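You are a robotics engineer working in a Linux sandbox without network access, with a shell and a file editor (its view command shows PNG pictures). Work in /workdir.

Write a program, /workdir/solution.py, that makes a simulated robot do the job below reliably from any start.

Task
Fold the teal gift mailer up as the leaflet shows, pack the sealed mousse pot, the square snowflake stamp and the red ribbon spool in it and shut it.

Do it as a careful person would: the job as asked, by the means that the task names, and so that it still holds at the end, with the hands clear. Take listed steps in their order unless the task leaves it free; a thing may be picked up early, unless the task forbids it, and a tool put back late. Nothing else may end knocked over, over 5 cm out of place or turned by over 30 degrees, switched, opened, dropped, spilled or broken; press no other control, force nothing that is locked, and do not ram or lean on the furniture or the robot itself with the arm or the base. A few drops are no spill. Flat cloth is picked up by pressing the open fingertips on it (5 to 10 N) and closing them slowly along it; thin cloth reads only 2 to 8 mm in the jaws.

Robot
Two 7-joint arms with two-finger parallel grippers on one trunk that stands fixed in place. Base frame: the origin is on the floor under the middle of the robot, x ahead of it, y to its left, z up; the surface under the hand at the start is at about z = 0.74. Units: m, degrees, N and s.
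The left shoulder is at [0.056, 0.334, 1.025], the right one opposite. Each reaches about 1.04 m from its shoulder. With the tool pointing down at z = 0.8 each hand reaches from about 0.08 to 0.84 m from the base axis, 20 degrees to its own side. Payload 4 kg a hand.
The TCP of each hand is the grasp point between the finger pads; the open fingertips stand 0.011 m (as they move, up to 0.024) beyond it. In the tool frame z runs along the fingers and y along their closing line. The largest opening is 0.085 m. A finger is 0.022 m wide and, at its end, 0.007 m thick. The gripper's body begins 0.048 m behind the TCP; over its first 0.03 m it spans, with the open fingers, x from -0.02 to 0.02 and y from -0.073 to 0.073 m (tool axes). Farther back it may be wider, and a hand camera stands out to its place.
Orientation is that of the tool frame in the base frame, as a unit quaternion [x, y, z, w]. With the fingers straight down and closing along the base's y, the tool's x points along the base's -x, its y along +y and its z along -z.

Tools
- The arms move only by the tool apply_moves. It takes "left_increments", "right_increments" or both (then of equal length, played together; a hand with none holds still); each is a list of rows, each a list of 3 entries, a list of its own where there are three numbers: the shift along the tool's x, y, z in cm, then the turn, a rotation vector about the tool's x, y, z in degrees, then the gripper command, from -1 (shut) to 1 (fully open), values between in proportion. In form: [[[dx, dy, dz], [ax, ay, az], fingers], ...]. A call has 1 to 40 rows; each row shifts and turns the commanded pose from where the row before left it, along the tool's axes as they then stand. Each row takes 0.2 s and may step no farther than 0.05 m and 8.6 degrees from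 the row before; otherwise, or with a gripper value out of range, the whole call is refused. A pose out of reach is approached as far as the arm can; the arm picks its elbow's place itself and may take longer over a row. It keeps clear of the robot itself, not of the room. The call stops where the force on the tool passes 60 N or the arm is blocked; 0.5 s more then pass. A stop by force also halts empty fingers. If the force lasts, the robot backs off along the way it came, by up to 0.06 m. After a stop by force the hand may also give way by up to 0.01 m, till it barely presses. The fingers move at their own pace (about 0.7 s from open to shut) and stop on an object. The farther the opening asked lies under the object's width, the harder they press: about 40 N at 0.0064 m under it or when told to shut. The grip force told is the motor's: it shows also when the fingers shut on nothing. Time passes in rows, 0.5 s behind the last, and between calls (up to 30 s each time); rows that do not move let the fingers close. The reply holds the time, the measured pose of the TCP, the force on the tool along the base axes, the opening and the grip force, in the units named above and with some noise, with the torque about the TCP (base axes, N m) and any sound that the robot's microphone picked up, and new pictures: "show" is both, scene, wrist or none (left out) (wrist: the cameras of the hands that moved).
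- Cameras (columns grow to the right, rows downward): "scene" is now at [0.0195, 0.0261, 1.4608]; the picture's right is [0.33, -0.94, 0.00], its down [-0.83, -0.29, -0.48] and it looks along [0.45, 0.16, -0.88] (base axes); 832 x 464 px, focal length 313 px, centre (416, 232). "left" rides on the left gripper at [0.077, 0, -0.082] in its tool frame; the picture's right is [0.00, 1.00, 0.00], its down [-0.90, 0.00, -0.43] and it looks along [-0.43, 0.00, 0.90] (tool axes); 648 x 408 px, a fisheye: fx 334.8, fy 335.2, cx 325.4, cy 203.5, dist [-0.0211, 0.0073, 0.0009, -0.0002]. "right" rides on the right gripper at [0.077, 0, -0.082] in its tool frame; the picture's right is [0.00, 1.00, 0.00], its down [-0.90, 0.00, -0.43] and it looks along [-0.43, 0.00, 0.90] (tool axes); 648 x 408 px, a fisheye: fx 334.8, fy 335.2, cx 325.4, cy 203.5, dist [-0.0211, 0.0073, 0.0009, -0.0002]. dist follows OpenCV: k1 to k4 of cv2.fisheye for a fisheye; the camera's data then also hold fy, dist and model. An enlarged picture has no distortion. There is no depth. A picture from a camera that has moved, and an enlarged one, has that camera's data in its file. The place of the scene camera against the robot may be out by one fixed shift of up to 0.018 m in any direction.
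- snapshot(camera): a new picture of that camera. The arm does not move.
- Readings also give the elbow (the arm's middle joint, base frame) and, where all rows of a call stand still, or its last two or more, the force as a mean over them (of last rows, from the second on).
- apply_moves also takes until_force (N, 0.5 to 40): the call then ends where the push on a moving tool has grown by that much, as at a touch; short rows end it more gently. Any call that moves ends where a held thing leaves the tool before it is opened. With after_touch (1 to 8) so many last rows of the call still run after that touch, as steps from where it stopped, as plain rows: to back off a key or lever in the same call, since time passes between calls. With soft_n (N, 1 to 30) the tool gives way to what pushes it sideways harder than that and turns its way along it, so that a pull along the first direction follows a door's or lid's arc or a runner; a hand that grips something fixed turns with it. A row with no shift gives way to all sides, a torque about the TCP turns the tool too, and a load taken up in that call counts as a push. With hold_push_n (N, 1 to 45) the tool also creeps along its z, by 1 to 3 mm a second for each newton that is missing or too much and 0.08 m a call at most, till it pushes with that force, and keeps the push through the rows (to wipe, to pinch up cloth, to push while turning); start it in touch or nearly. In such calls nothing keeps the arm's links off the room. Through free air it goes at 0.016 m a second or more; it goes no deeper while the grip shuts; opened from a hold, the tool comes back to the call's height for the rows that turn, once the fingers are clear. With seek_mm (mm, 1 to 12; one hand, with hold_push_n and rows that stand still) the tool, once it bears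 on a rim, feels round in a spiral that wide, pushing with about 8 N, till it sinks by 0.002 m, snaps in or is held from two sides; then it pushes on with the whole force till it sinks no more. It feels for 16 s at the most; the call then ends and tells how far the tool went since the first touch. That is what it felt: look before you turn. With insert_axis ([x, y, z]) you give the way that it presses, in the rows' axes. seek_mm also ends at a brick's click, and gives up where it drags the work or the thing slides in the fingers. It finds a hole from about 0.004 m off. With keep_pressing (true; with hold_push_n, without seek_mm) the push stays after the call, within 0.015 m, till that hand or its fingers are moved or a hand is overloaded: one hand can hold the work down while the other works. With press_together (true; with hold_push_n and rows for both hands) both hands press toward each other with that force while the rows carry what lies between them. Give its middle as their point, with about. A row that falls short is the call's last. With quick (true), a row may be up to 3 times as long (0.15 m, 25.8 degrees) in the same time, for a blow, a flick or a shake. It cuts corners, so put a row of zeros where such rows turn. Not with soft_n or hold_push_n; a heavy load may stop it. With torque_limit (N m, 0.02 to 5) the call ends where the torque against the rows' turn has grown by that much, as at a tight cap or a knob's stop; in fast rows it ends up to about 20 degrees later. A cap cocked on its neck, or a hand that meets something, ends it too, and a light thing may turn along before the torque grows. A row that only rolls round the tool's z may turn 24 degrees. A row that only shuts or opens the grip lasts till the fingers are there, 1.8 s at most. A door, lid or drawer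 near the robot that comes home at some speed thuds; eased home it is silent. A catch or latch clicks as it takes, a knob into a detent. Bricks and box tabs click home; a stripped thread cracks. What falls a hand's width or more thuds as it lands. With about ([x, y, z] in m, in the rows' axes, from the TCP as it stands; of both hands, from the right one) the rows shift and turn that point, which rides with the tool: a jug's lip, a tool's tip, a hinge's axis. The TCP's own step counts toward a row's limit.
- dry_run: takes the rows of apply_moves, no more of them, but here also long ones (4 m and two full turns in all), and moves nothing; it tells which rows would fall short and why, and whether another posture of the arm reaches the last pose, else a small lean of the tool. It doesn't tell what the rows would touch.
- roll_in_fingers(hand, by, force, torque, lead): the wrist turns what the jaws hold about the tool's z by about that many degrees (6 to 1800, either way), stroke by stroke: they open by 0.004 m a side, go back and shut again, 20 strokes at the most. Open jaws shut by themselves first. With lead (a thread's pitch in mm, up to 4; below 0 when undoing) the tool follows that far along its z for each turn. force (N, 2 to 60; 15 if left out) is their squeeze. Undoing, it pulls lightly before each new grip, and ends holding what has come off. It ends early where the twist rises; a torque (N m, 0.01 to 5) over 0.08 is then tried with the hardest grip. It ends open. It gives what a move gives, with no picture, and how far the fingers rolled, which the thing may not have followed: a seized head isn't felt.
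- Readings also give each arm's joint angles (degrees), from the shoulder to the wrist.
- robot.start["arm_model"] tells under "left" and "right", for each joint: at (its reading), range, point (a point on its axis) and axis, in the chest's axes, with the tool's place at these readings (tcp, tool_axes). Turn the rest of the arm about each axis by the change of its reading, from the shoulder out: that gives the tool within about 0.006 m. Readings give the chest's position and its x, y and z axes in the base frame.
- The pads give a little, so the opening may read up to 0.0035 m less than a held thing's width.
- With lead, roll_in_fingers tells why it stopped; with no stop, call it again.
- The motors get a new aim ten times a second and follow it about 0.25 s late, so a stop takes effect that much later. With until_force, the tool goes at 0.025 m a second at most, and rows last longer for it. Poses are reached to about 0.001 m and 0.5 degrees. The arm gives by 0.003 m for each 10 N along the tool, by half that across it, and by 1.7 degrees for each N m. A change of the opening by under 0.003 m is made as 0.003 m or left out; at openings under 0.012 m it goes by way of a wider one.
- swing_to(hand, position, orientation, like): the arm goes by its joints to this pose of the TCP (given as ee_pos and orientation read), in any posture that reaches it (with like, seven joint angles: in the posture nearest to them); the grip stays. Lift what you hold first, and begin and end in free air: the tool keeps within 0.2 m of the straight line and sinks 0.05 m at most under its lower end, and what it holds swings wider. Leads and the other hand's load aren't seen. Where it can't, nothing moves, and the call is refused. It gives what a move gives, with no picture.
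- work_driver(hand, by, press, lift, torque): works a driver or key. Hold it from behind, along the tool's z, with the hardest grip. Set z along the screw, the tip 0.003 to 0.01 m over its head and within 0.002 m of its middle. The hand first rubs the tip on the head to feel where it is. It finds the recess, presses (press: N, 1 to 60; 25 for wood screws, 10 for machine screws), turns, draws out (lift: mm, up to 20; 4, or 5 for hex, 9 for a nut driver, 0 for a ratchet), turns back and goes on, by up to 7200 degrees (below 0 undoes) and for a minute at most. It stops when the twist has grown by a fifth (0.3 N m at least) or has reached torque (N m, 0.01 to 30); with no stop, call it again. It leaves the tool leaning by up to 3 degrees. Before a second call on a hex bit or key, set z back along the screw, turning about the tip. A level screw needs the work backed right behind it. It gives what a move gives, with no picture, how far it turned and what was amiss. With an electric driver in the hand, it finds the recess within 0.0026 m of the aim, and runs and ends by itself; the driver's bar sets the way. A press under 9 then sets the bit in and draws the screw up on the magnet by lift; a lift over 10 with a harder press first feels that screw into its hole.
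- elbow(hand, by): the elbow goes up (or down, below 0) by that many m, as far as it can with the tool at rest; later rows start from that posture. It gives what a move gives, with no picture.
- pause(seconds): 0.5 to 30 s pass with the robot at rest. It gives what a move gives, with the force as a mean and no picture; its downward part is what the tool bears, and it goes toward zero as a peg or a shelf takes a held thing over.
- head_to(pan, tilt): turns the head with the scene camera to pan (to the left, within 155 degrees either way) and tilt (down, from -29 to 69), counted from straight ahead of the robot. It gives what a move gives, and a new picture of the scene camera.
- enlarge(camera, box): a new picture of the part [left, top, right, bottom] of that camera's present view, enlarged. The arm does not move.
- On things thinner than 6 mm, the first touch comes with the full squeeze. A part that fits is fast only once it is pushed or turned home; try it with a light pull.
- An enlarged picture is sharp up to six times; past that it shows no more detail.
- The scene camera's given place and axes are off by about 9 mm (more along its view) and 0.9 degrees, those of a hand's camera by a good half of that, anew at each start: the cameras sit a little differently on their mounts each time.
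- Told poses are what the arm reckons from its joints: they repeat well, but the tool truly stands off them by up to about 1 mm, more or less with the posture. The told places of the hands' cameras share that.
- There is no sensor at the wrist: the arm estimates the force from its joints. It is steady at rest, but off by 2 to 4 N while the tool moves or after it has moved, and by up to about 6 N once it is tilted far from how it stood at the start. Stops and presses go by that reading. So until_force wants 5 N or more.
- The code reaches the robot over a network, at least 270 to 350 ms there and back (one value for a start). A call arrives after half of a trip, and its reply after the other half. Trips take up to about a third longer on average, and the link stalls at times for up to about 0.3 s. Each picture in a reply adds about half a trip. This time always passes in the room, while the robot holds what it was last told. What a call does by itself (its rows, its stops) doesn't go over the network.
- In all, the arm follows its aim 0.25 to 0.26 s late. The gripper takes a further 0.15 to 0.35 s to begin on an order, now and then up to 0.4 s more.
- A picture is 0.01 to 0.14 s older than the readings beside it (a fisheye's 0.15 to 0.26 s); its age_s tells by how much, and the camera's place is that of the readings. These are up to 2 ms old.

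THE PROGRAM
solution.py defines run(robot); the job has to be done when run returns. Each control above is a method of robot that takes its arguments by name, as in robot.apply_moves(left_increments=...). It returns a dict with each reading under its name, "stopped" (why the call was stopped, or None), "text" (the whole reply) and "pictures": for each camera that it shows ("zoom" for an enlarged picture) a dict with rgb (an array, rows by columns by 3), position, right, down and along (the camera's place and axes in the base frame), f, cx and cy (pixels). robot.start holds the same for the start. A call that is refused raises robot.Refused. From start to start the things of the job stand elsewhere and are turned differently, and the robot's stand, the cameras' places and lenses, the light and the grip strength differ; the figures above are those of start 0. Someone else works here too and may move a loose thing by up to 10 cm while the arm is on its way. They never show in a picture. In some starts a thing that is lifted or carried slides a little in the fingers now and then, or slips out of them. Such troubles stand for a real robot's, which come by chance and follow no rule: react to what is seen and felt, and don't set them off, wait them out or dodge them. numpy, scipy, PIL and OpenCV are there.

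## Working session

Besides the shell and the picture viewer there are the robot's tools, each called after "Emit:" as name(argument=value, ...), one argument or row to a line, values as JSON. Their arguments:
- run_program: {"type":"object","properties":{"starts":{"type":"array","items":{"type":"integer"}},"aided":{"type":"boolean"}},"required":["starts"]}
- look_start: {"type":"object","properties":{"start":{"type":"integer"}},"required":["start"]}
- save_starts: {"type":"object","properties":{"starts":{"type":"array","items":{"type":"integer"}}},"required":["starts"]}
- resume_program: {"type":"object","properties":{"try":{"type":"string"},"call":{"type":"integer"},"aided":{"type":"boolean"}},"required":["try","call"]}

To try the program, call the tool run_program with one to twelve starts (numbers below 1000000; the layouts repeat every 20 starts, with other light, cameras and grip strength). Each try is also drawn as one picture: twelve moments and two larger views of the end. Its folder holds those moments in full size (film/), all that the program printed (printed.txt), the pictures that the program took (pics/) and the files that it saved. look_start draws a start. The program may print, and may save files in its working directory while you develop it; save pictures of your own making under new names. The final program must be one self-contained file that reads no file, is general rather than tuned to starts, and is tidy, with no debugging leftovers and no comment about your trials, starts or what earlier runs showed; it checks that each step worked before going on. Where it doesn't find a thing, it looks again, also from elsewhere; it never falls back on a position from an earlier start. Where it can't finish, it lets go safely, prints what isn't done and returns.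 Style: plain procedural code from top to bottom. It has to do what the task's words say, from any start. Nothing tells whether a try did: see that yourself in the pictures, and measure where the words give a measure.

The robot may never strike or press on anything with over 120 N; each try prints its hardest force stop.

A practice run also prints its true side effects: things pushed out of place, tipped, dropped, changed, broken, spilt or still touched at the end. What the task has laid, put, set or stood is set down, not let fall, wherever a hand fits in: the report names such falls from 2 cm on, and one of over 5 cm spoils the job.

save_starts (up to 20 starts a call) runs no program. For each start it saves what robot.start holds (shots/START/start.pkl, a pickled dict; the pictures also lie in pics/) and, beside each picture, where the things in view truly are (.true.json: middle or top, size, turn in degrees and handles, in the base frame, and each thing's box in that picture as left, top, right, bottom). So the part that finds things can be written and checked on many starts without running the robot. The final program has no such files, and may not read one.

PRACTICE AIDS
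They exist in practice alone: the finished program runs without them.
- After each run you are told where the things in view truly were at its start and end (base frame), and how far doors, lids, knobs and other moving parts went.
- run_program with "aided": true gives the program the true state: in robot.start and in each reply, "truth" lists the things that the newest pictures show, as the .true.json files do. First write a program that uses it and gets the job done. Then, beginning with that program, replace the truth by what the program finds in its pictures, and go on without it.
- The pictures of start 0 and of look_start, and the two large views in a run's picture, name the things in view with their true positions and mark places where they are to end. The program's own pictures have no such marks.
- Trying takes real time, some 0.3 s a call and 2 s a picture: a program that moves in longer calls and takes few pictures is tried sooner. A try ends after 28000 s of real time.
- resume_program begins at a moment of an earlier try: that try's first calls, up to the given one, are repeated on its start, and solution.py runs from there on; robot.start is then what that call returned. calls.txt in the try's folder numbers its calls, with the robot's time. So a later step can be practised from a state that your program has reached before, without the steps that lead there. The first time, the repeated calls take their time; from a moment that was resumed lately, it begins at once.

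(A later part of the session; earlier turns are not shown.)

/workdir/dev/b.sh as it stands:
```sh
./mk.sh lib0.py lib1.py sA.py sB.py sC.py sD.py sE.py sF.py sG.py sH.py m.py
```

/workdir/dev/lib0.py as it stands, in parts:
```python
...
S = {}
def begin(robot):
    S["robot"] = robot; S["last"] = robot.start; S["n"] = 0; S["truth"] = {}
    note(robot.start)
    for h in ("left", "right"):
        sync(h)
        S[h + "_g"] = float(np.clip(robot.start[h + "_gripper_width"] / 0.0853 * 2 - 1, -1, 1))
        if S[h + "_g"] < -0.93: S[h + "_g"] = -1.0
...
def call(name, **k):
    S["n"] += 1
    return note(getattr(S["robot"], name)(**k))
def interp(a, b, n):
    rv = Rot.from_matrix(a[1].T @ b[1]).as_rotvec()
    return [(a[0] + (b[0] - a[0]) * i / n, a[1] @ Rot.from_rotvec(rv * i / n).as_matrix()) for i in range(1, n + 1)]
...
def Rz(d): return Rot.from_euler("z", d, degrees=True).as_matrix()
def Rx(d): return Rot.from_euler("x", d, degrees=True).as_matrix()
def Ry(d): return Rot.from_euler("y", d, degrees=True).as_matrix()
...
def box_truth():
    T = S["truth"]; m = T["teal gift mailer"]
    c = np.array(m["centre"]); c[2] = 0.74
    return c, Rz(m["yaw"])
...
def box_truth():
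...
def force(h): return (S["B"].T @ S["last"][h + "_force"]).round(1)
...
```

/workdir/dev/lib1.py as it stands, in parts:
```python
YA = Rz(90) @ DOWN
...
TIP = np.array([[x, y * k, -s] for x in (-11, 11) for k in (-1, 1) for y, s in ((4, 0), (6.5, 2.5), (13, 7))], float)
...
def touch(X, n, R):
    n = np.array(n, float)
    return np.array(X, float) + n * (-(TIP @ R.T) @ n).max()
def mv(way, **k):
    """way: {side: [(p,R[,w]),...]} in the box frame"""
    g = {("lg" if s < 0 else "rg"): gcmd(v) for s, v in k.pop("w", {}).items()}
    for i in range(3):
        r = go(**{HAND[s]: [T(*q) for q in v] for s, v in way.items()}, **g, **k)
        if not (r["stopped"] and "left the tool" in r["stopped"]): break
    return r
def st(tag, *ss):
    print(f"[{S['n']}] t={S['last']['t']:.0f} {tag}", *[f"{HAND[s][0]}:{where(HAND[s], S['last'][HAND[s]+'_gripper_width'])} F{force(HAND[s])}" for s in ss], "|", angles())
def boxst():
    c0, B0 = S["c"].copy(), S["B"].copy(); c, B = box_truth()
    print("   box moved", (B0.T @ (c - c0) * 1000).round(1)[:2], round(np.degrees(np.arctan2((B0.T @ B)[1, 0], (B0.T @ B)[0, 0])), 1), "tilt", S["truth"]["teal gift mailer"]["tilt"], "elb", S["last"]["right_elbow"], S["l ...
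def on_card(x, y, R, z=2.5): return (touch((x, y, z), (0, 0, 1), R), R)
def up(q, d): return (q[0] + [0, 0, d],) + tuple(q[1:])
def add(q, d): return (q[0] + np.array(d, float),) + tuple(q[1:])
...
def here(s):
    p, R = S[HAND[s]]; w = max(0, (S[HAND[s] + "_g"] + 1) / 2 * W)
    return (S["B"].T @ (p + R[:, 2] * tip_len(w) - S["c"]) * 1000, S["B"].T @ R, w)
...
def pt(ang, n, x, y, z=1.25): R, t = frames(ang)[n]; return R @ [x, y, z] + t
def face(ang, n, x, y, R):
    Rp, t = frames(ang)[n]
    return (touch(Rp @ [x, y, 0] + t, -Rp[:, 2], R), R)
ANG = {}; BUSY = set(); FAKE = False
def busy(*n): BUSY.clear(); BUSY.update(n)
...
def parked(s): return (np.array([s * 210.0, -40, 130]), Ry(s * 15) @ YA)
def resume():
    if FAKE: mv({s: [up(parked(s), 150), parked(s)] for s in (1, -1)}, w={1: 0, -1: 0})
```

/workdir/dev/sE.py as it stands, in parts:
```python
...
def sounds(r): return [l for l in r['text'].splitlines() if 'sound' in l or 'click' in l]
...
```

```bash
cd /workdir/dev
cat > sH.py <<'E'
def H_press(a, over=0, x=10):
    R = Ry(15) @ YA
    E = pt(dict(ANG, lid=a), "lid", x, 224)
    return on_card(x, E[1] + np.interp(a, (0, 80), (0, 9)), R, E[2] + 1.25 - over)
def H_guide(a, t):
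    return face(dict(ANG, lid=a, tuck=t), "tuck", -40, 224 + 34, Ry(-50) @ Rx(10) @ YA)
def stage_H():
    box_truth(); busy(); ANG["lid"] = 0
    mv({1: [add(H_press(0), (150, -40, 45)), up(H_press(0), 35)]}, w={1: 0}, step=0.04, turn=8); busy("lid", "tuck", "Lwing", "Rwing"); ANG["back"] = 91
    mv({1: [H_press(0, 3)]}, step=0.005); st("on", 1)
    mv({1: [H_press(a, np.interp(a, (0, 30), (3, 1))) for a in range(5, 55, 5)] + [H_press(53, 1)]}, step=0.01); st(53, 1); boxst()
    mv({-1: [add(H_guide(50, 70), (-40, -10, 10)), H_guide(50, 85)]}, w={-1: 0}); mv({-1: [H_guide(50, 112)]}, step=0.006); st("guide", 1, -1); boxst()
    for a, b in ((59, 56), (65, 62), (69, 62), (73, 62)):
        r = mv({1: [H_press(a, 1)], -1: [H_guide(b, 112)]}, step=0.006); st(f"{a} {sounds(r)}", 1, -1)
    mv({-1: [add(H_guide(62, 112), (-5, -25, 3)), parked(-1)]}, step=0.02); st("away", 1)
    for a in (78, 83, 88):
        r = mv({1: [H_press(a, 1)]}, step=0.006, until_force=15); st(f"{a} {sounds(r)}", 1)
    r = mv({1: [add(H_press(88), (0, 12, 2))]}, step=0.005)
    for d in (0, 3, 6):
        r = mv({1: [add(H_press(90), (0, 12, -d))]}, step=0.003); st(f"{d} {sounds(r)}", 1)
    call("pause", seconds=5)
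    mv({1: [add(H_press(90), (0, 12, 8))]}, step=0.003); st("up", 1)
    mv({1: [add(H_press(90), (0, 12, 100)), parked(1)]}); call("pause", seconds=3); st("off"); boxst()
E
cat > m.py <<'E'
def run(robot):
    begin(robot); box_truth(); ANG.update(front=89, back=89, ear=90, outer=90, top=90, inner=90, wing=89, tuck=103); resume()
    stage_H()
E
sh b.sh; python3 fake.py 0.495 0.13 | cut -c1-300; sed -n 189,192p ../runs/036_start7/calls.txt
```

```text
!! call 14 line 391 (2 rows): {'right padP/front': (1, 2.8), 'right padM/front': (1, 1.2)}
calls 22 time 45
189 447.3 s apply_moves
190 453.7 s apply_moves
191 456.6 s apply_moves
192 458.6 s apply_moves
```

Emit:
resume_program(
  try="runs/036_start7",
  call=190,
  aided=true,
)

```text
start 7: the program ran to its end; ended at 507 s after 21 calls; force stops 3, the hardest at 66 N; side effects: none; picture: runs/037_start7/film.png
truly, at the start (base frame, m): teal gift mailer middle [0.424, 0.186, 0.741], turned -78.0 degrees; sealed mousse pot middle [0.374, -0.161, 0.752], turned -96.0 degrees; teal gift mailer inside top [0.428, 0.187, 0.743], turned -78.0 degrees; square snowflake stamp middle [0.442, -0.169, 0.752], turned -80.0 degrees; red ribbon spool middle [0.557, -0.13, 0.751], turned -77.0 degrees; teal gift mailer left lid wing middle [0.569, 0.323, 0.741], turned to 0.0 degrees (shut 90.0, open 0.0); teal gift mailer left back ear middle [0.482, 0.316, 0.741], turned to 0.0 degrees (shut 90.0, open 0.0); teal gift mailer lid middle [0.59, 0.222, 0.741], turned to -0.0 degrees (shut 90.0, open 0.0); teal gift mailer back wall middle [0.508, 0.204, 0.741], turned to -0.0 degrees (shut 90.0, open 0.0); teal gift mailer left outer wall middle [0.398, 0.306, 0.741], turned to -0.0 degrees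 (shut 90.0, open 0.0); teal gift mailer tuck flap middle [0.668, 0.239, 0.741], turned to -0.0 degrees (shut 90.0, open 0.0); teal gift mailer left wall top middle [0.391, 0.337, 0.741], turned to 0.0 degrees (shut 90.0, open 0.0); teal gift mailer left inner wall middle [0.385, 0.368, 0.741], turned to 0.0 degrees (shut 90.0, open 0.0); teal gift mailer right lid wing middle [0.612, 0.121, 0.741], turned to 0.0 degrees (shut 90.0, open 0.0); teal gift mailer right back ear middle [0.531, 0.092, 0.741], turned to 0.0 degrees (shut 90.0, open 0.0); teal gift mailer left front ear middle [0.318, 0.28, 0.741], turned to -0.0 degrees (shut 90.0, open 0.0)
truly, at the end (base frame, m): teal gift mailer middle [0.53, 0.126, 0.741], turned -88.0 degrees; sealed mousse pot middle [0.555, 0.128, 0.756], turned -94.0 degrees; teal gift mailer inside top [0.534, 0.126, 0.743], turned -88.0 degrees; square snowflake stamp middle [0.511, 0.176, 0.755], turned -88.0 degrees; red ribbon spool middle [0.509, 0.08, 0.754], turned -78.0 degrees; teal gift mailer left lid wing middle [0.524, 0.209, 0.814], turned to 88.0 degrees (shut 90.0, open 0.0); teal gift mailer right lid wing middle [0.53, 0.044, 0.814], turned to 90.4 degrees (shut 90.0, open 0.0); teal gift mailer left wall top middle [0.527, 0.216, 0.8], turned to 84.3 degrees (shut 90.0, open 0.0); teal gift mailer right wall top middle [0.533, 0.036, 0.8], turned to 83.5 degrees (shut 90.0, open 0.0); teal gift mailer left outer wall middle [0.527, 0.219, 0.771], turned to 89.6 degrees (shut 90.0, open 0.0); teal gift mailer right outer wall middle [0.533, 0.033, 0.771], turned to 89.6 degrees (shut 90.0, open 0.0); teal gift mailer right inner wall middle [0.533, 0.04, 0.772], turned to 95.7 degrees (shut 90.0, open 0.0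); teal gift mailer right back ear middle [0.564, 0.037, 0.769], turned to 89.5 degrees (shut 90.0, open 0.0); teal gift mailer tuck flap middle [0.473, 0.124, 0.85], turned to 65.2 degrees (shut 90.0, open 0.0); teal gift mailer lid middle [0.54, 0.126, 0.831], turned to 53.8 degrees (shut 90.0, open 0.0); teal gift mailer front wall middle [0.474, 0.124, 0.77], turned to 90.9 degrees (shut 90.0, open 0.0)
truly, parts that move: teal gift mailer left lid wing turns from 90 (shut) to 0 (open) degrees: 0 at the start, -0.8 to 150.5 on the way, 88 at the end; teal gift mailer left back ear turns from 90 (shut) to 0 (open) degrees: 0 at the start, 0 to 0 on the way, 0 at the end; teal gift mailer lid turns from 90 (shut) to 0 (open) degrees: -0 at the start, -3.9 to 87 on the way, 53.8 at the end; teal gift mailer back wall turns from 90 (shut) to 0 (open) degrees: -0 at the start, -0 to 91.3 on the way, 91.3 at the end; teal gift mailer left outer wall turns from 90 (shut) to 0 (open) degrees: -0 at the start, -0 to 89.6 on the way, 89.6 at the end; teal gift mailer tuck flap turns from 90 (shut) to 0 (open) degrees: -0 at the start, -0 to 172 on the way, 65.2 at the end; teal gift mailer left wall top turns from 90 (shut) to 0 (open) degrees: 0 at the start, 0 to 88.9 on the way, 84.3 at the end; teal gift mailer left inner wall turns from 90 (shut) to 0 (open) degrees: 0 at the start, 0 to 94.9 on the way, 94.9 at the end
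[2] t=459 on r:[ 10.5  54.1 170.5] F[-0.7  0.1  4.6] | B=89 Li=90 Lw=87 Lo=90 Lt=89 Rbe=90 Ri=95 Rw=90 Rt=84 T=103
[3] t=462 53 r:[ 10.3 -27.7 127.7] F[-0.6 -0.3  4. ] | B=91 F=89 lid=51 Ro=90
   box moved [-0.7 10.8] 1.2 tilt 0 elb [0.3601, -0.2439, 1.308] [0.302, 0.67, 1.0809]
[5] t=467 guide r:[ 11.3 -37.3 126.5] F[0.2 0.6 2.4] l:[-41.  -51.5  98.6] F[-0.7  0.3 -0.7] | T=109
   box moved [1.  2.6] -0.2 tilt 0 elb [0.36, -0.2439, 1.3071] [0.28, 0.6649, 0.8949]
[6] t=468 59 [] r:[ 10.4 -32.9 117.9] F[ 1.9 -1.9  3.2] l:[-41.2 -54.2  86.7] F[-1.5 -0.8  0.4] | lid=57 T=103
[7] t=469 65 [] r:[ 10.2 -34.9 110.3] F[1.  2.2 8.5] l:[-41.4 -56.4  76. ] F[ 0.  -0.9 -0.3] | lid=62
[8] t=470 69 [] r:[ 10.2 -35.1 109.6] F[ 3.6  2.7 16.7] l:[-41.5 -56.5  76. ] F[ 0.  -1.  -0.3] | F=88 T=100
[9] t=472 73 [] r:[ 10.3 -34.5 107.9] F[ 5.5  3.4 24.4] l:[-41.2 -57.   75.5] F[-0.1 -1.  -0.4] | F=84 lid=64 T=95
[10] t=475 away r:[ 10.3 -34.3 107.8] F[ 4.7  3.8 23.2] | B=90
[11] t=476 78 [] r:[ 10.1 -31.9 106.3] F[ 6.6  5.2 35.2] | B=87 lid=68 T=90
[12] t=477 83 [] r:[  9.8 -29.9 104.8] F[ 9.9  6.  45.9] | B=84 lid=72 T=87
[13] t=478 88 [] r:[  9.7 -29.6 104. ] F[15.2  3.5 58.8] | Lt=87
  stopped: stopped in row 2 (right hand): the force on the tool passed its limit 
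  stopped: stopped in row 14 (right hand): the force on the tool passed its limit
[15] t=483 0 [] r:[  9.1 -25.2 107.5] F[ 2.7 -2.4  8.8] | B=86 F=86 Lt=85 lid=68 T=92
  stopped: stopped in row 16 (right hand): the force on the tool passed its limit
[16] t=487 3 [] r:[  8.3 -21.5 107.9] F[ 1.4 -2.4  8.2] | 
[17] t=492 6 [] r:[  8.  -28.   64.4] F[ 4.6  1.5 23.6] | B=91 F=91 Li=95 Lw=89 lid=86 T=46
[19] t=499 up r:[  8.3 -31.2  65. ] F[0.2 2.2 3.9] | T=42
  SHORT [20] right by 5mm 1deg F=1 q=[-13.0, 40.7, -55.1, 101.6, 27.2, 46.9, 129.2]
[21] t=507 off | lid=54 T=65
   box moved [-2.1 22.6] 2.8 tilt 0 elb [0.3218, -0.3989, 1.3469] [0.296, 0.6689, 1.1069]
```

```bash
cd /workdir/dev; python3 - <<'E'
s=open('sH.py').read()
s=s.replace("E[1] + np.interp(a, (0, 80), (0, 9))","E[1] + 3")
s=s.replace("st(53, 1); boxst()","st(53, 1); peek()").replace('st("guide", 1, -1); boxst()','st("guide", 1, -1); peek()')
s=s.replace('''st(f"{a} {sounds(r)}", 1, -1)
''','''st(f"{a} {sounds(r)}", 1, -1); peek()
        if force("right")[2] > 14: return
''')
s=s.replace('''until_force=15); st(f"{a} {sounds(r)}", 1)
''',''' ); st(f"{a} {sounds(r)}", 1)
        if force("right")[2] > 20: return
''')
s='''def peek():
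    c, B = S["c"], S["B"]; boxst(); S["c"], S["B"] = c, B
'''+s
open('sH.py','w').write(s)
s=open('lib1.py').read()
s=s.replace(''', "elb", S["last"]["right_elbow"], S["last"]["left_elbow"])''',')')
open('lib1.py','w').write(s)
E
sh b.sh; python3 fake.py 0.495 0.13 | cut -c1-300
```

```text
!! call 14 line 394 (2 rows): {'right padP/front': (1, 2.8), 'right padM/front': (1, 1.1)}
!! call 15 line 396 (3 rows): {'right padM/front': (0, 2.1)}
calls 22 time 45
```

Emit:
resume_program(
  try="runs/036_start7",
  call=190,
  aided=true,
)

```text
start 7: the program ran to its end; ended at 470 s after 8 calls; force stops 0; side effects: sampler lid is still touched; sampler flap is still touched; picture: runs/038_start7/film.png
truly, at the start (base frame, m): teal gift mailer middle [0.424, 0.186, 0.741], turned -78.0 degrees; sealed mousse pot middle [0.374, -0.161, 0.752], turned -96.0 degrees; teal gift mailer inside top [0.428, 0.187, 0.743], turned -78.0 degrees; square snowflake stamp middle [0.442, -0.169, 0.752], turned -80.0 degrees; red ribbon spool middle [0.557, -0.13, 0.751], turned -77.0 degrees; teal gift mailer left lid wing middle [0.569, 0.323, 0.741], turned to 0.0 degrees (shut 90.0, open 0.0); teal gift mailer left back ear middle [0.482, 0.316, 0.741], turned to 0.0 degrees (shut 90.0, open 0.0); teal gift mailer lid middle [0.59, 0.222, 0.741], turned to -0.0 degrees (shut 90.0, open 0.0); teal gift mailer back wall middle [0.508, 0.204, 0.741], turned to -0.0 degrees (shut 90.0, open 0.0); teal gift mailer left outer wall middle [0.398, 0.306, 0.741], turned to -0.0 degrees (shut 90.0, open 0.0); teal gift mailer tuck flap middle [0.668, 0.239, 0.741], turned to -0.0 degrees (shut 90.0, open 0.0); teal gift mailer left wall top middle [0.391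, 0.337, 0.741], turned to 0.0 degrees (shut 90.0, open 0.0); teal gift mailer left inner wall middle [0.385, 0.368, 0.741], turned to 0.0 degrees (shut 90.0, open 0.0); teal gift mailer right lid wing middle [0.612, 0.121, 0.741], turned to 0.0 degrees (shut 90.0, open 0.0); teal gift mailer right back ear middle [0.531, 0.092, 0.741], turned to 0.0 degrees (shut 90.0, open 0.0); teal gift mailer left front ear middle [0.318, 0.28, 0.741], turned to -0.0 degrees (shut 90.0, open 0.0)
truly, at the end (base frame, m): teal gift mailer middle [0.501, 0.124, 0.741], turned -92.0 degrees; sealed mousse pot middle [0.523, 0.123, 0.756], turned -99.0 degrees; square snowflake stamp middle [0.485, 0.173, 0.755], turned -92.0 degrees; red ribbon spool middle [0.477, 0.081, 0.754], turned -83.0 degrees; teal gift mailer tuck flap middle [0.452, 0.126, 0.825], turned to 101.4 degrees (shut 90.0, open 0.0); teal gift mailer left lid wing middle [0.5, 0.207, 0.806], turned to 88.2 degrees (shut 90.0, open 0.0); teal gift mailer lid middle [0.507, 0.124, 0.824], turned to 61.7 degrees (shut 90.0, open 0.0); teal gift mailer left wall top middle [0.504, 0.214, 0.8], turned to 88.9 degrees (shut 90.0, open 0.0); teal gift mailer front wall middle [0.444, 0.126, 0.77], turned to 88.3 degrees (shut 90.0, open 0.0); teal gift mailer left outer wall middle [0.504, 0.218, 0.771], turned to 89.5 degrees (shut 90.0, open 0.0); teal gift mailer right lid wing middle [0.494, 0.043, 0.806], turned to 90.5 degrees (shut 90.0, open 0.0); teal gift mailer right wall top middle [0.498, 0.034, 0.8], turned to 84.2 degrees (shut 90.0, open 0.0); teal gift mailer right inner wall middle [0.498, 0.038, 0.772], turned to 95.0 degrees (shut 90.0, open 0.0); teal gift mailer right outer wall middle [0.498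, 0.031, 0.771], turned to 89.5 degrees (shut 90.0, open 0.0); teal gift mailer back wall middle [0.557, 0.122, 0.771], turned to 91.3 degrees (shut 90.0, open 0.0); mailer leaflet middle [0.883, 0.141, 0.873], turned -92.0 degrees
truly, parts that move: teal gift mailer left lid wing turns from 90 (shut) to 0 (open) degrees: 0 at the start, 0 to 88.2 on the way, 88.2 at the end; teal gift mailer left back ear turns from 90 (shut) to 0 (open) degrees: 0 at the start, 0 to 0 on the way, 0 at the end; teal gift mailer lid turns from 90 (shut) to 0 (open) degrees: -0 at the start, -1.3 to 61.7 on the way, 61.7 at the end; teal gift mailer back wall turns from 90 (shut) to 0 (open) degrees: -0 at the start, -0 to 91.3 on the way, 91.3 at the end; teal gift mailer left outer wall turns from 90 (shut) to 0 (open) degrees: -0 at the start, -0 to 89.5 on the way, 89.5 at the end; teal gift mailer tuck flap turns from 90 (shut) to 0 (open) degrees: -0 at the start, -0 to 103.1 on the way, 101.4 at the end; teal gift mailer left wall top turns from 90 (shut) to 0 (open) degrees: 0 at the start, 0 to 88.9 on the way, 88.9 at the end; teal gift mailer left inner wall turns from 90 (shut) to 0 (open) degrees: 0 at the start, 0 to 90.4 on the way, 90.4 at the end
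[2] t=459 on r:[  9.2  57.1 170.4] F[-1.2  0.4  5. ] | B=89 Lfe=90 Li=90 Lw=87 Lo=90 Lt=89 Ri=95 Rw=90 Rt=84 T=103
[3] t=462 53 r:[  9.8 -29.7 128. ] F[-0.1 -0.1  4.6] | B=91 F=89 lid=51 Rfe=90 Ro=90
   box moved [0.8 5.8] -0.0 tilt 0
[5] t=467 guide r:[ 10.  -29.3 127.1] F[0.6 0.1 3.4] l:[-40.9 -51.2  98.2] F[-0.4  0.4 -1.4] | 
   box moved [0.8 6.1] -0.0 tilt 0
[6] t=468 59 [] r:[  9.6 -35.7 117.5] F[0.6 0.5 2.4] l:[-40.6 -54.5  86.8] F[-1.  -0.4 -0.2] | lid=58
   box moved [0.5 6.8] -0.0 tilt 0
[7] t=469 65 [] r:[  9.3 -39.  110.3] F[0.6 1.8 8.9] l:[-41.  -56.4  75.4] F[ 0.6 -1.4 -0.9] | lid=62
   box moved [0.4 7.2] 0.1 tilt 0
[8] t=470 69 [] r:[  9.4 -39.3 109.9] F[ 4.1  2.5 18.5] l:[-40.7 -57.2  75.5] F[ 0.5 -2.5 -1.1] | T=101
   box moved [0.4 7.2] 0.1 tilt 0
```

```bash
cd /workdir/dev; python3 - <<'E'
s=open('sH.py').read()
s=s.replace("E = pt(dict(ANG, lid=a)","E = pt(dict(ANG, back=np.interp(a, (0, 10), (88, 91)), lid=a)")
s=s.replace("112","121")
open('sH.py','w').write(s)
E
sh b.sh; python3 fake.py 0.495 0.13 | cut -c1-300
```

```text
!! call 14 line 394 (2 rows): {'right padP/front': (1, 2.8), 'right padM/front': (1, 1.1)}
!! call 15 line 396 (3 rows): {'right padM/front': (0, 2.1)}
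calls 22 time 46
```

Emit:
resume_program(
  try="runs/036_start7",
  call=190,
  aided=true,
)

```text
start 7: the program ran to its end; ended at 499 s after 21 calls; force stops 0; side effects: none; picture: runs/039_start7/film.png
truly, at the start (base frame, m): teal gift mailer middle [0.424, 0.186, 0.741], turned -78.0 degrees; sealed mousse pot middle [0.374, -0.161, 0.752], turned -96.0 degrees; teal gift mailer inside top [0.428, 0.187, 0.743], turned -78.0 degrees; square snowflake stamp middle [0.442, -0.169, 0.752], turned -80.0 degrees; red ribbon spool middle [0.557, -0.13, 0.751], turned -77.0 degrees; teal gift mailer left lid wing middle [0.569, 0.323, 0.741], turned to 0.0 degrees (shut 90.0, open 0.0); teal gift mailer left back ear middle [0.482, 0.316, 0.741], turned to 0.0 degrees (shut 90.0, open 0.0); teal gift mailer lid middle [0.59, 0.222, 0.741], turned to -0.0 degrees (shut 90.0, open 0.0); teal gift mailer back wall middle [0.508, 0.204, 0.741], turned to -0.0 degrees (shut 90.0, open 0.0); teal gift mailer left outer wall middle [0.398, 0.306, 0.741], turned to -0.0 degrees (shut 90.0, open 0.0); teal gift mailer tuck flap middle [0.668, 0.239, 0.741], turned to -0.0 degrees (shut 90.0, open 0.0); teal gift mailer left wall top middle [0.391, 0.337, 0.741], turned to 0.0 degrees (shut 90.0, open 0.0); teal gift mailer left inner wall middle [0.385, 0.368, 0.741], turned to 0.0 degrees (shut 90.0, open 0.0); teal gift mailer right lid wing middle [0.612, 0.121, 0.741], turned to 0.0 degrees (shut 90.0, open 0.0); teal gift mailer right back ear middle [0.531, 0.092, 0.741], turned to 0.0 degrees (shut 90.0, open 0.0); teal gift mailer left front ear middle [0.318, 0.28, 0.741], turned to -0.0 degrees (shut 90.0, open 0.0)
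truly, at the end (base frame, m): teal gift mailer middle [0.503, 0.124, 0.741], turned -95.0 degrees; sealed mousse pot middle [0.523, 0.121, 0.756], turned -101.0 degrees; square snowflake stamp middle [0.486, 0.173, 0.755], turned -95.0 degrees; red ribbon spool middle [0.477, 0.081, 0.754], turned -86.0 degrees; teal gift mailer right lid wing middle [0.493, 0.042, 0.812], turned to 90.5 degrees (shut 90.0, open 0.0); teal gift mailer right wall top middle [0.495, 0.034, 0.8], turned to 84.2 degrees (shut 90.0, open 0.0); teal gift mailer left lid wing middle [0.506, 0.206, 0.812], turned to 88.0 degrees (shut 90.0, open 0.0); teal gift mailer left wall top middle [0.51, 0.213, 0.8], turned to 88.9 degrees (shut 90.0, open 0.0); teal gift mailer right outer wall middle [0.495, 0.03, 0.771], turned to 89.5 degrees (shut 90.0, open 0.0); teal gift mailer left outer wall middle [0.51, 0.217, 0.771], turned to 89.5 degrees (shut 90.0, open 0.0); teal gift mailer right inner wall middle [0.496, 0.037, 0.772], turned to 95.0 degrees (shut 90.0, open 0.0); teal gift mailer left inner wall middle [0.509, 0.21, 0.771], turned to 90.4 degrees (shut 90.0, open 0.0); teal gift mailer tuck flap middle [0.457, 0.127, 0.835], turned to 102.7 degrees (shut 90.0, open 0.0); teal gift mailer lid middle [0.512, 0.123, 0.829], turned to 56.0 degrees (shut 90.0, open 0.0); teal gift mailer front wall middle [0.446, 0.128, 0.77], turned to 89.4 degrees (shut 90.0, open 0.0); teal gift mailer back wall middle [0.558, 0.119, 0.771], turned to 91.2 degrees (shut 90.0, open 0.0)
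truly, parts that move: teal gift mailer left lid wing turns from 90 (shut) to 0 (open) degrees: 0 at the start, 0 to 88.9 on the way, 88 at the end; teal gift mailer left back ear turns from 90 (shut) to 0 (open) degrees: 0 at the start, 0 to 0 on the way, 0 at the end; teal gift mailer lid turns from 90 (shut) to 0 (open) degrees: -0 at the start, -1.3 to 89.9 on the way, 56 at the end; teal gift mailer back wall turns from 90 (shut) to 0 (open) degrees: -0 at the start, -0 to 91.3 on the way, 91.2 at the end; teal gift mailer left outer wall turns from 90 (shut) to 0 (open) degrees: -0 at the start, -0 to 89.5 on the way, 89.5 at the end; teal gift mailer tuck flap turns from 90 (shut) to 0 (open) degrees: -0 at the start, -0 to 112.2 on the way, 102.7 at the end; teal gift mailer left wall top turns from 90 (shut) to 0 (open) degrees: 0 at the start, 0 to 88.9 on the way, 88.9 at the end; teal gift mailer left inner wall turns from 90 (shut) to 0 (open) degrees: 0 at the start, 0 to 90.4 on the way, 90.4 at the end
[2] t=459 on r:[ 10.6  66.2 170.2] F[0.3 0.2 6.6] | B=89 Lfe=90 Li=90 Lw=87 Lo=90 Lt=89 Ri=95 Rw=90 Rt=84 T=103
[3] t=463 53 r:[ 10.6 -30.6 126.2] F[-0.5  0.1  4.4] | B=91 F=89 lid=52 Rfe=90 Ro=90
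   box moved [ 0.2 -0.7] 0.6 tilt 0
[5] t=467 guide r:[ 10.8 -29.1 125.3] F[-0.2  1.4  2.5] l:[-40.9 -47.   95.1] F[ 0.  -1.5 -0.5] | T=112
   box moved [0.8 5.2] -1.1 tilt 0
[6] t=469 59 [] r:[ 10.4 -35.6 116.4] F[0.1 2.  3.3] l:[-40.8 -50.   83.8] F[-0.4 -0.8 -0.8] | lid=58
   box moved [0.8 5.6] -1.0 tilt 0
[7] t=470 65 [] r:[ 10.8 -41.1 105.9] F[-0.5  1.9  2.9] l:[-41.1 -52.1  72.9] F[-0.1 -1.3 -1.1] | lid=65 T=110
   box moved [0.9 6.4] -1.3 tilt 0
[8] t=471 69 [] r:[ 10.6 -43.5  99.3] F[1.1 3.  4.1] l:[-41.1 -51.9  73. ] F[-0.2 -1.3 -1.1] | lid=68
   box moved [0.7 7.1] -2.0 tilt 0
[9] t=472 73 [] r:[ 10.2 -45.6  92.3] F[-0.4  3.4  4.8] l:[-41.1 -52.   73. ] F[-0.3 -1.5 -1.6] | lid=72 T=107
   box moved [1.4 8.2] -2.3 tilt 0
[10] t=475 away r:[ 10.7 -46.5  92. ] F[0.2 2.1 4. ] | T=102
[11] t=476 78 [] r:[ 10.1 -48.2  82. ] F[-0.5  2.2  4.6] | lid=78
[12] t=478 83 [] r:[ 10.4 -49.5  72.6] F[-0.5  0.7  4.7] | lid=83
[13] t=480 88 [] r:[  8.6 -51.   63.3] F[0.4 1.  3.6] | Lw=89 lid=88 T=100
[15] t=482 0 [] r:[  8.9 -38.9  61.1] F[0.1 0.8 4.3] | 
[16] t=483 3 [] r:[  8.8 -39.   59.6] F[0.7 0.7 6.6] | lid=90
[17] t=485 6 [] r:[  8.8 -39.   59.2] F[ 2.  -0.2 10.8] | 
[19] t=492 up r:[  9.2 -39.   68.7] F[0.  1.6 1.5] | lid=85
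[21] t=499 off | T=103
   box moved [0.7 8.7] -2.8 tilt 0
```

```bash
cd /workdir/dev
cat > sH.py <<'E'
def peek():
    c, B = S["c"], S["B"]; boxst(); S["c"], S["B"] = c, B
def H_tuck(a, t):
    R = Ry(20) @ Rx(np.interp(a, (0, 40), (0, 6))) @ YA
    X = pt(dict(ANG, back=np.interp(a, (0, 10), (89, 91)), lid=a, tuck=t), "tuck", -25, 224 + 30, 0)
    return (X - R @ TIP[np.argmax((TIP @ R.T) @ [0, 0.3, -1])], R)
def H_stop(gap):
    R = Rz(-12) @ Ry(-60) @ YA
    return (touch((-25, 57.75 + gap, 42), (0, 1, 0), R), R)
def stage_H():
    box_truth(); busy(); ANG["lid"] = 0
    mv({1: [add(H_tuck(0, 80), (150, -40, 45)), up(H_tuck(0, 80), 25)], -1: [add(H_stop(20), (-150, 0, 100)), add(H_stop(20), (-60, 0, 35))]}, w={1: 0, -1: 0}, step=0.04, turn=8)
    busy("lid", "tuck", "Lwing", "Rwing", "back")
    mv({1: [H_tuck(0, 80), H_tuck(0, 95)], -1: [H_stop(8), H_stop(0)]}, step=0.008); st("on", 1, -1)
    for A in ((5, 10, 15, 20), (25, 30, 35, 40), (45, 50, 55), (58, 61), (64, 67), (69, 71)):
        give = lambda a: np.interp(a, (10, 50), (0, 3.5))
        mv({1: [add(H_tuck(a, np.interp(a, (0, 50), (95, 112))), (0, give(a), 0)) for a in A], -1: [H_stop(-give(a)) for a in A]}, step=0.008); st(A[-1], 1, -1); peek()
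        if force("right")[2] > 16: return
    q = here(1); mv({1: [add(q, (0, -12, 0)), add(q, (0, -25, 5))], -1: [H_stop(10), add(H_stop(20), (-60, 0, 35))]}, step=0.006); st("off"); boxst()
    R = Ry(10) @ YA; top = lambda a: face(dict(ANG, back=91, lid=a), "lid", 0, 200, R)
    mv({1: [add(q, (0, -25, 70)), top(55)], -1: [parked(-1)]})
    for a in (70, 78, 85, 90, 93):
        r = mv({1: [top(a)]}, step=0.006); st(f"{a} {sounds(r)}", 1)
        if force("right")[2] > 20: return
    call("pause", seconds=3)
    mv({1: [top(80)]}, step=0.006); st("up", 1)
    mv({1: [up(top(80), 90), parked(1)]}); call("pause", seconds=10); st("off"); boxst()
E
sed -i 's/tuck=103/tuck=85/' m.py; sh b.sh; python3 fake.py 0.496 0.139 | cut -c1-300; tail -1 ../runs/035_start7/calls.txt
```

```text
!! call 2 line 386 (10 rows): {'left IK': (6, 2, [-46.0, 94.0, -98.0, 60.0, 38.0, 92.0, 175.0])}
!! call 6 line 391 (6 rows): {'left knuckle/Louter': (3, 2.7)}
!! call 7 line 391 (2 rows): {'left knuckle/Louter': (0, 2.7)}
!! call 8 line 391 (2 rows): {'left knuckle/Louter': (0, 2.7)}
!! call 9 line 391 (2 rows): {'left knuckle/Louter': (0, 2.7), 'right padM/front': (1, 1.1)}
!! call 10 line 393 (15 rows): {'right padM/front': (0, 1.5)}
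calls 20 time 51
191 452.8 s snapshot
```

```bash
cd /workdir; ls dev; wc -l dev/*.py solution.py
```

```text
b.sh
cam.py
chk.py
e1.py
e2.py
e3.py
e4.py
e5.py
e6.py
e7.py
fake.py
geo.py
kin.py
lib0.py
lib1.py
m.py
mk.sh
sA.py
sB.py
sC.py
sD.py
sE.py
sF.py
sG.py
sH.py
t1.py
   16 dev/cam.py
    9 dev/chk.py
   21 dev/e1.py
   42 dev/e2.py
   24 dev/e3.py
   18 dev/e4.py
   18 dev/e5.py
   19 dev/e6.py
   21 dev/e7.py
   44 dev/fake.py
   97 dev/geo.py
   40 dev/kin.py
  108 dev/lib0.py
   73 dev/lib1.py
    3 dev/m.py
   12 dev/sA.py
   16 dev/sB.py
   24 dev/sC.py
   24 dev/sD.py
   67 dev/sE.py
   16 dev/sF.py
   34 dev/sG.py
   27 dev/sH.py
    9 dev/t1.py
  404 solution.py
 1186 total
```

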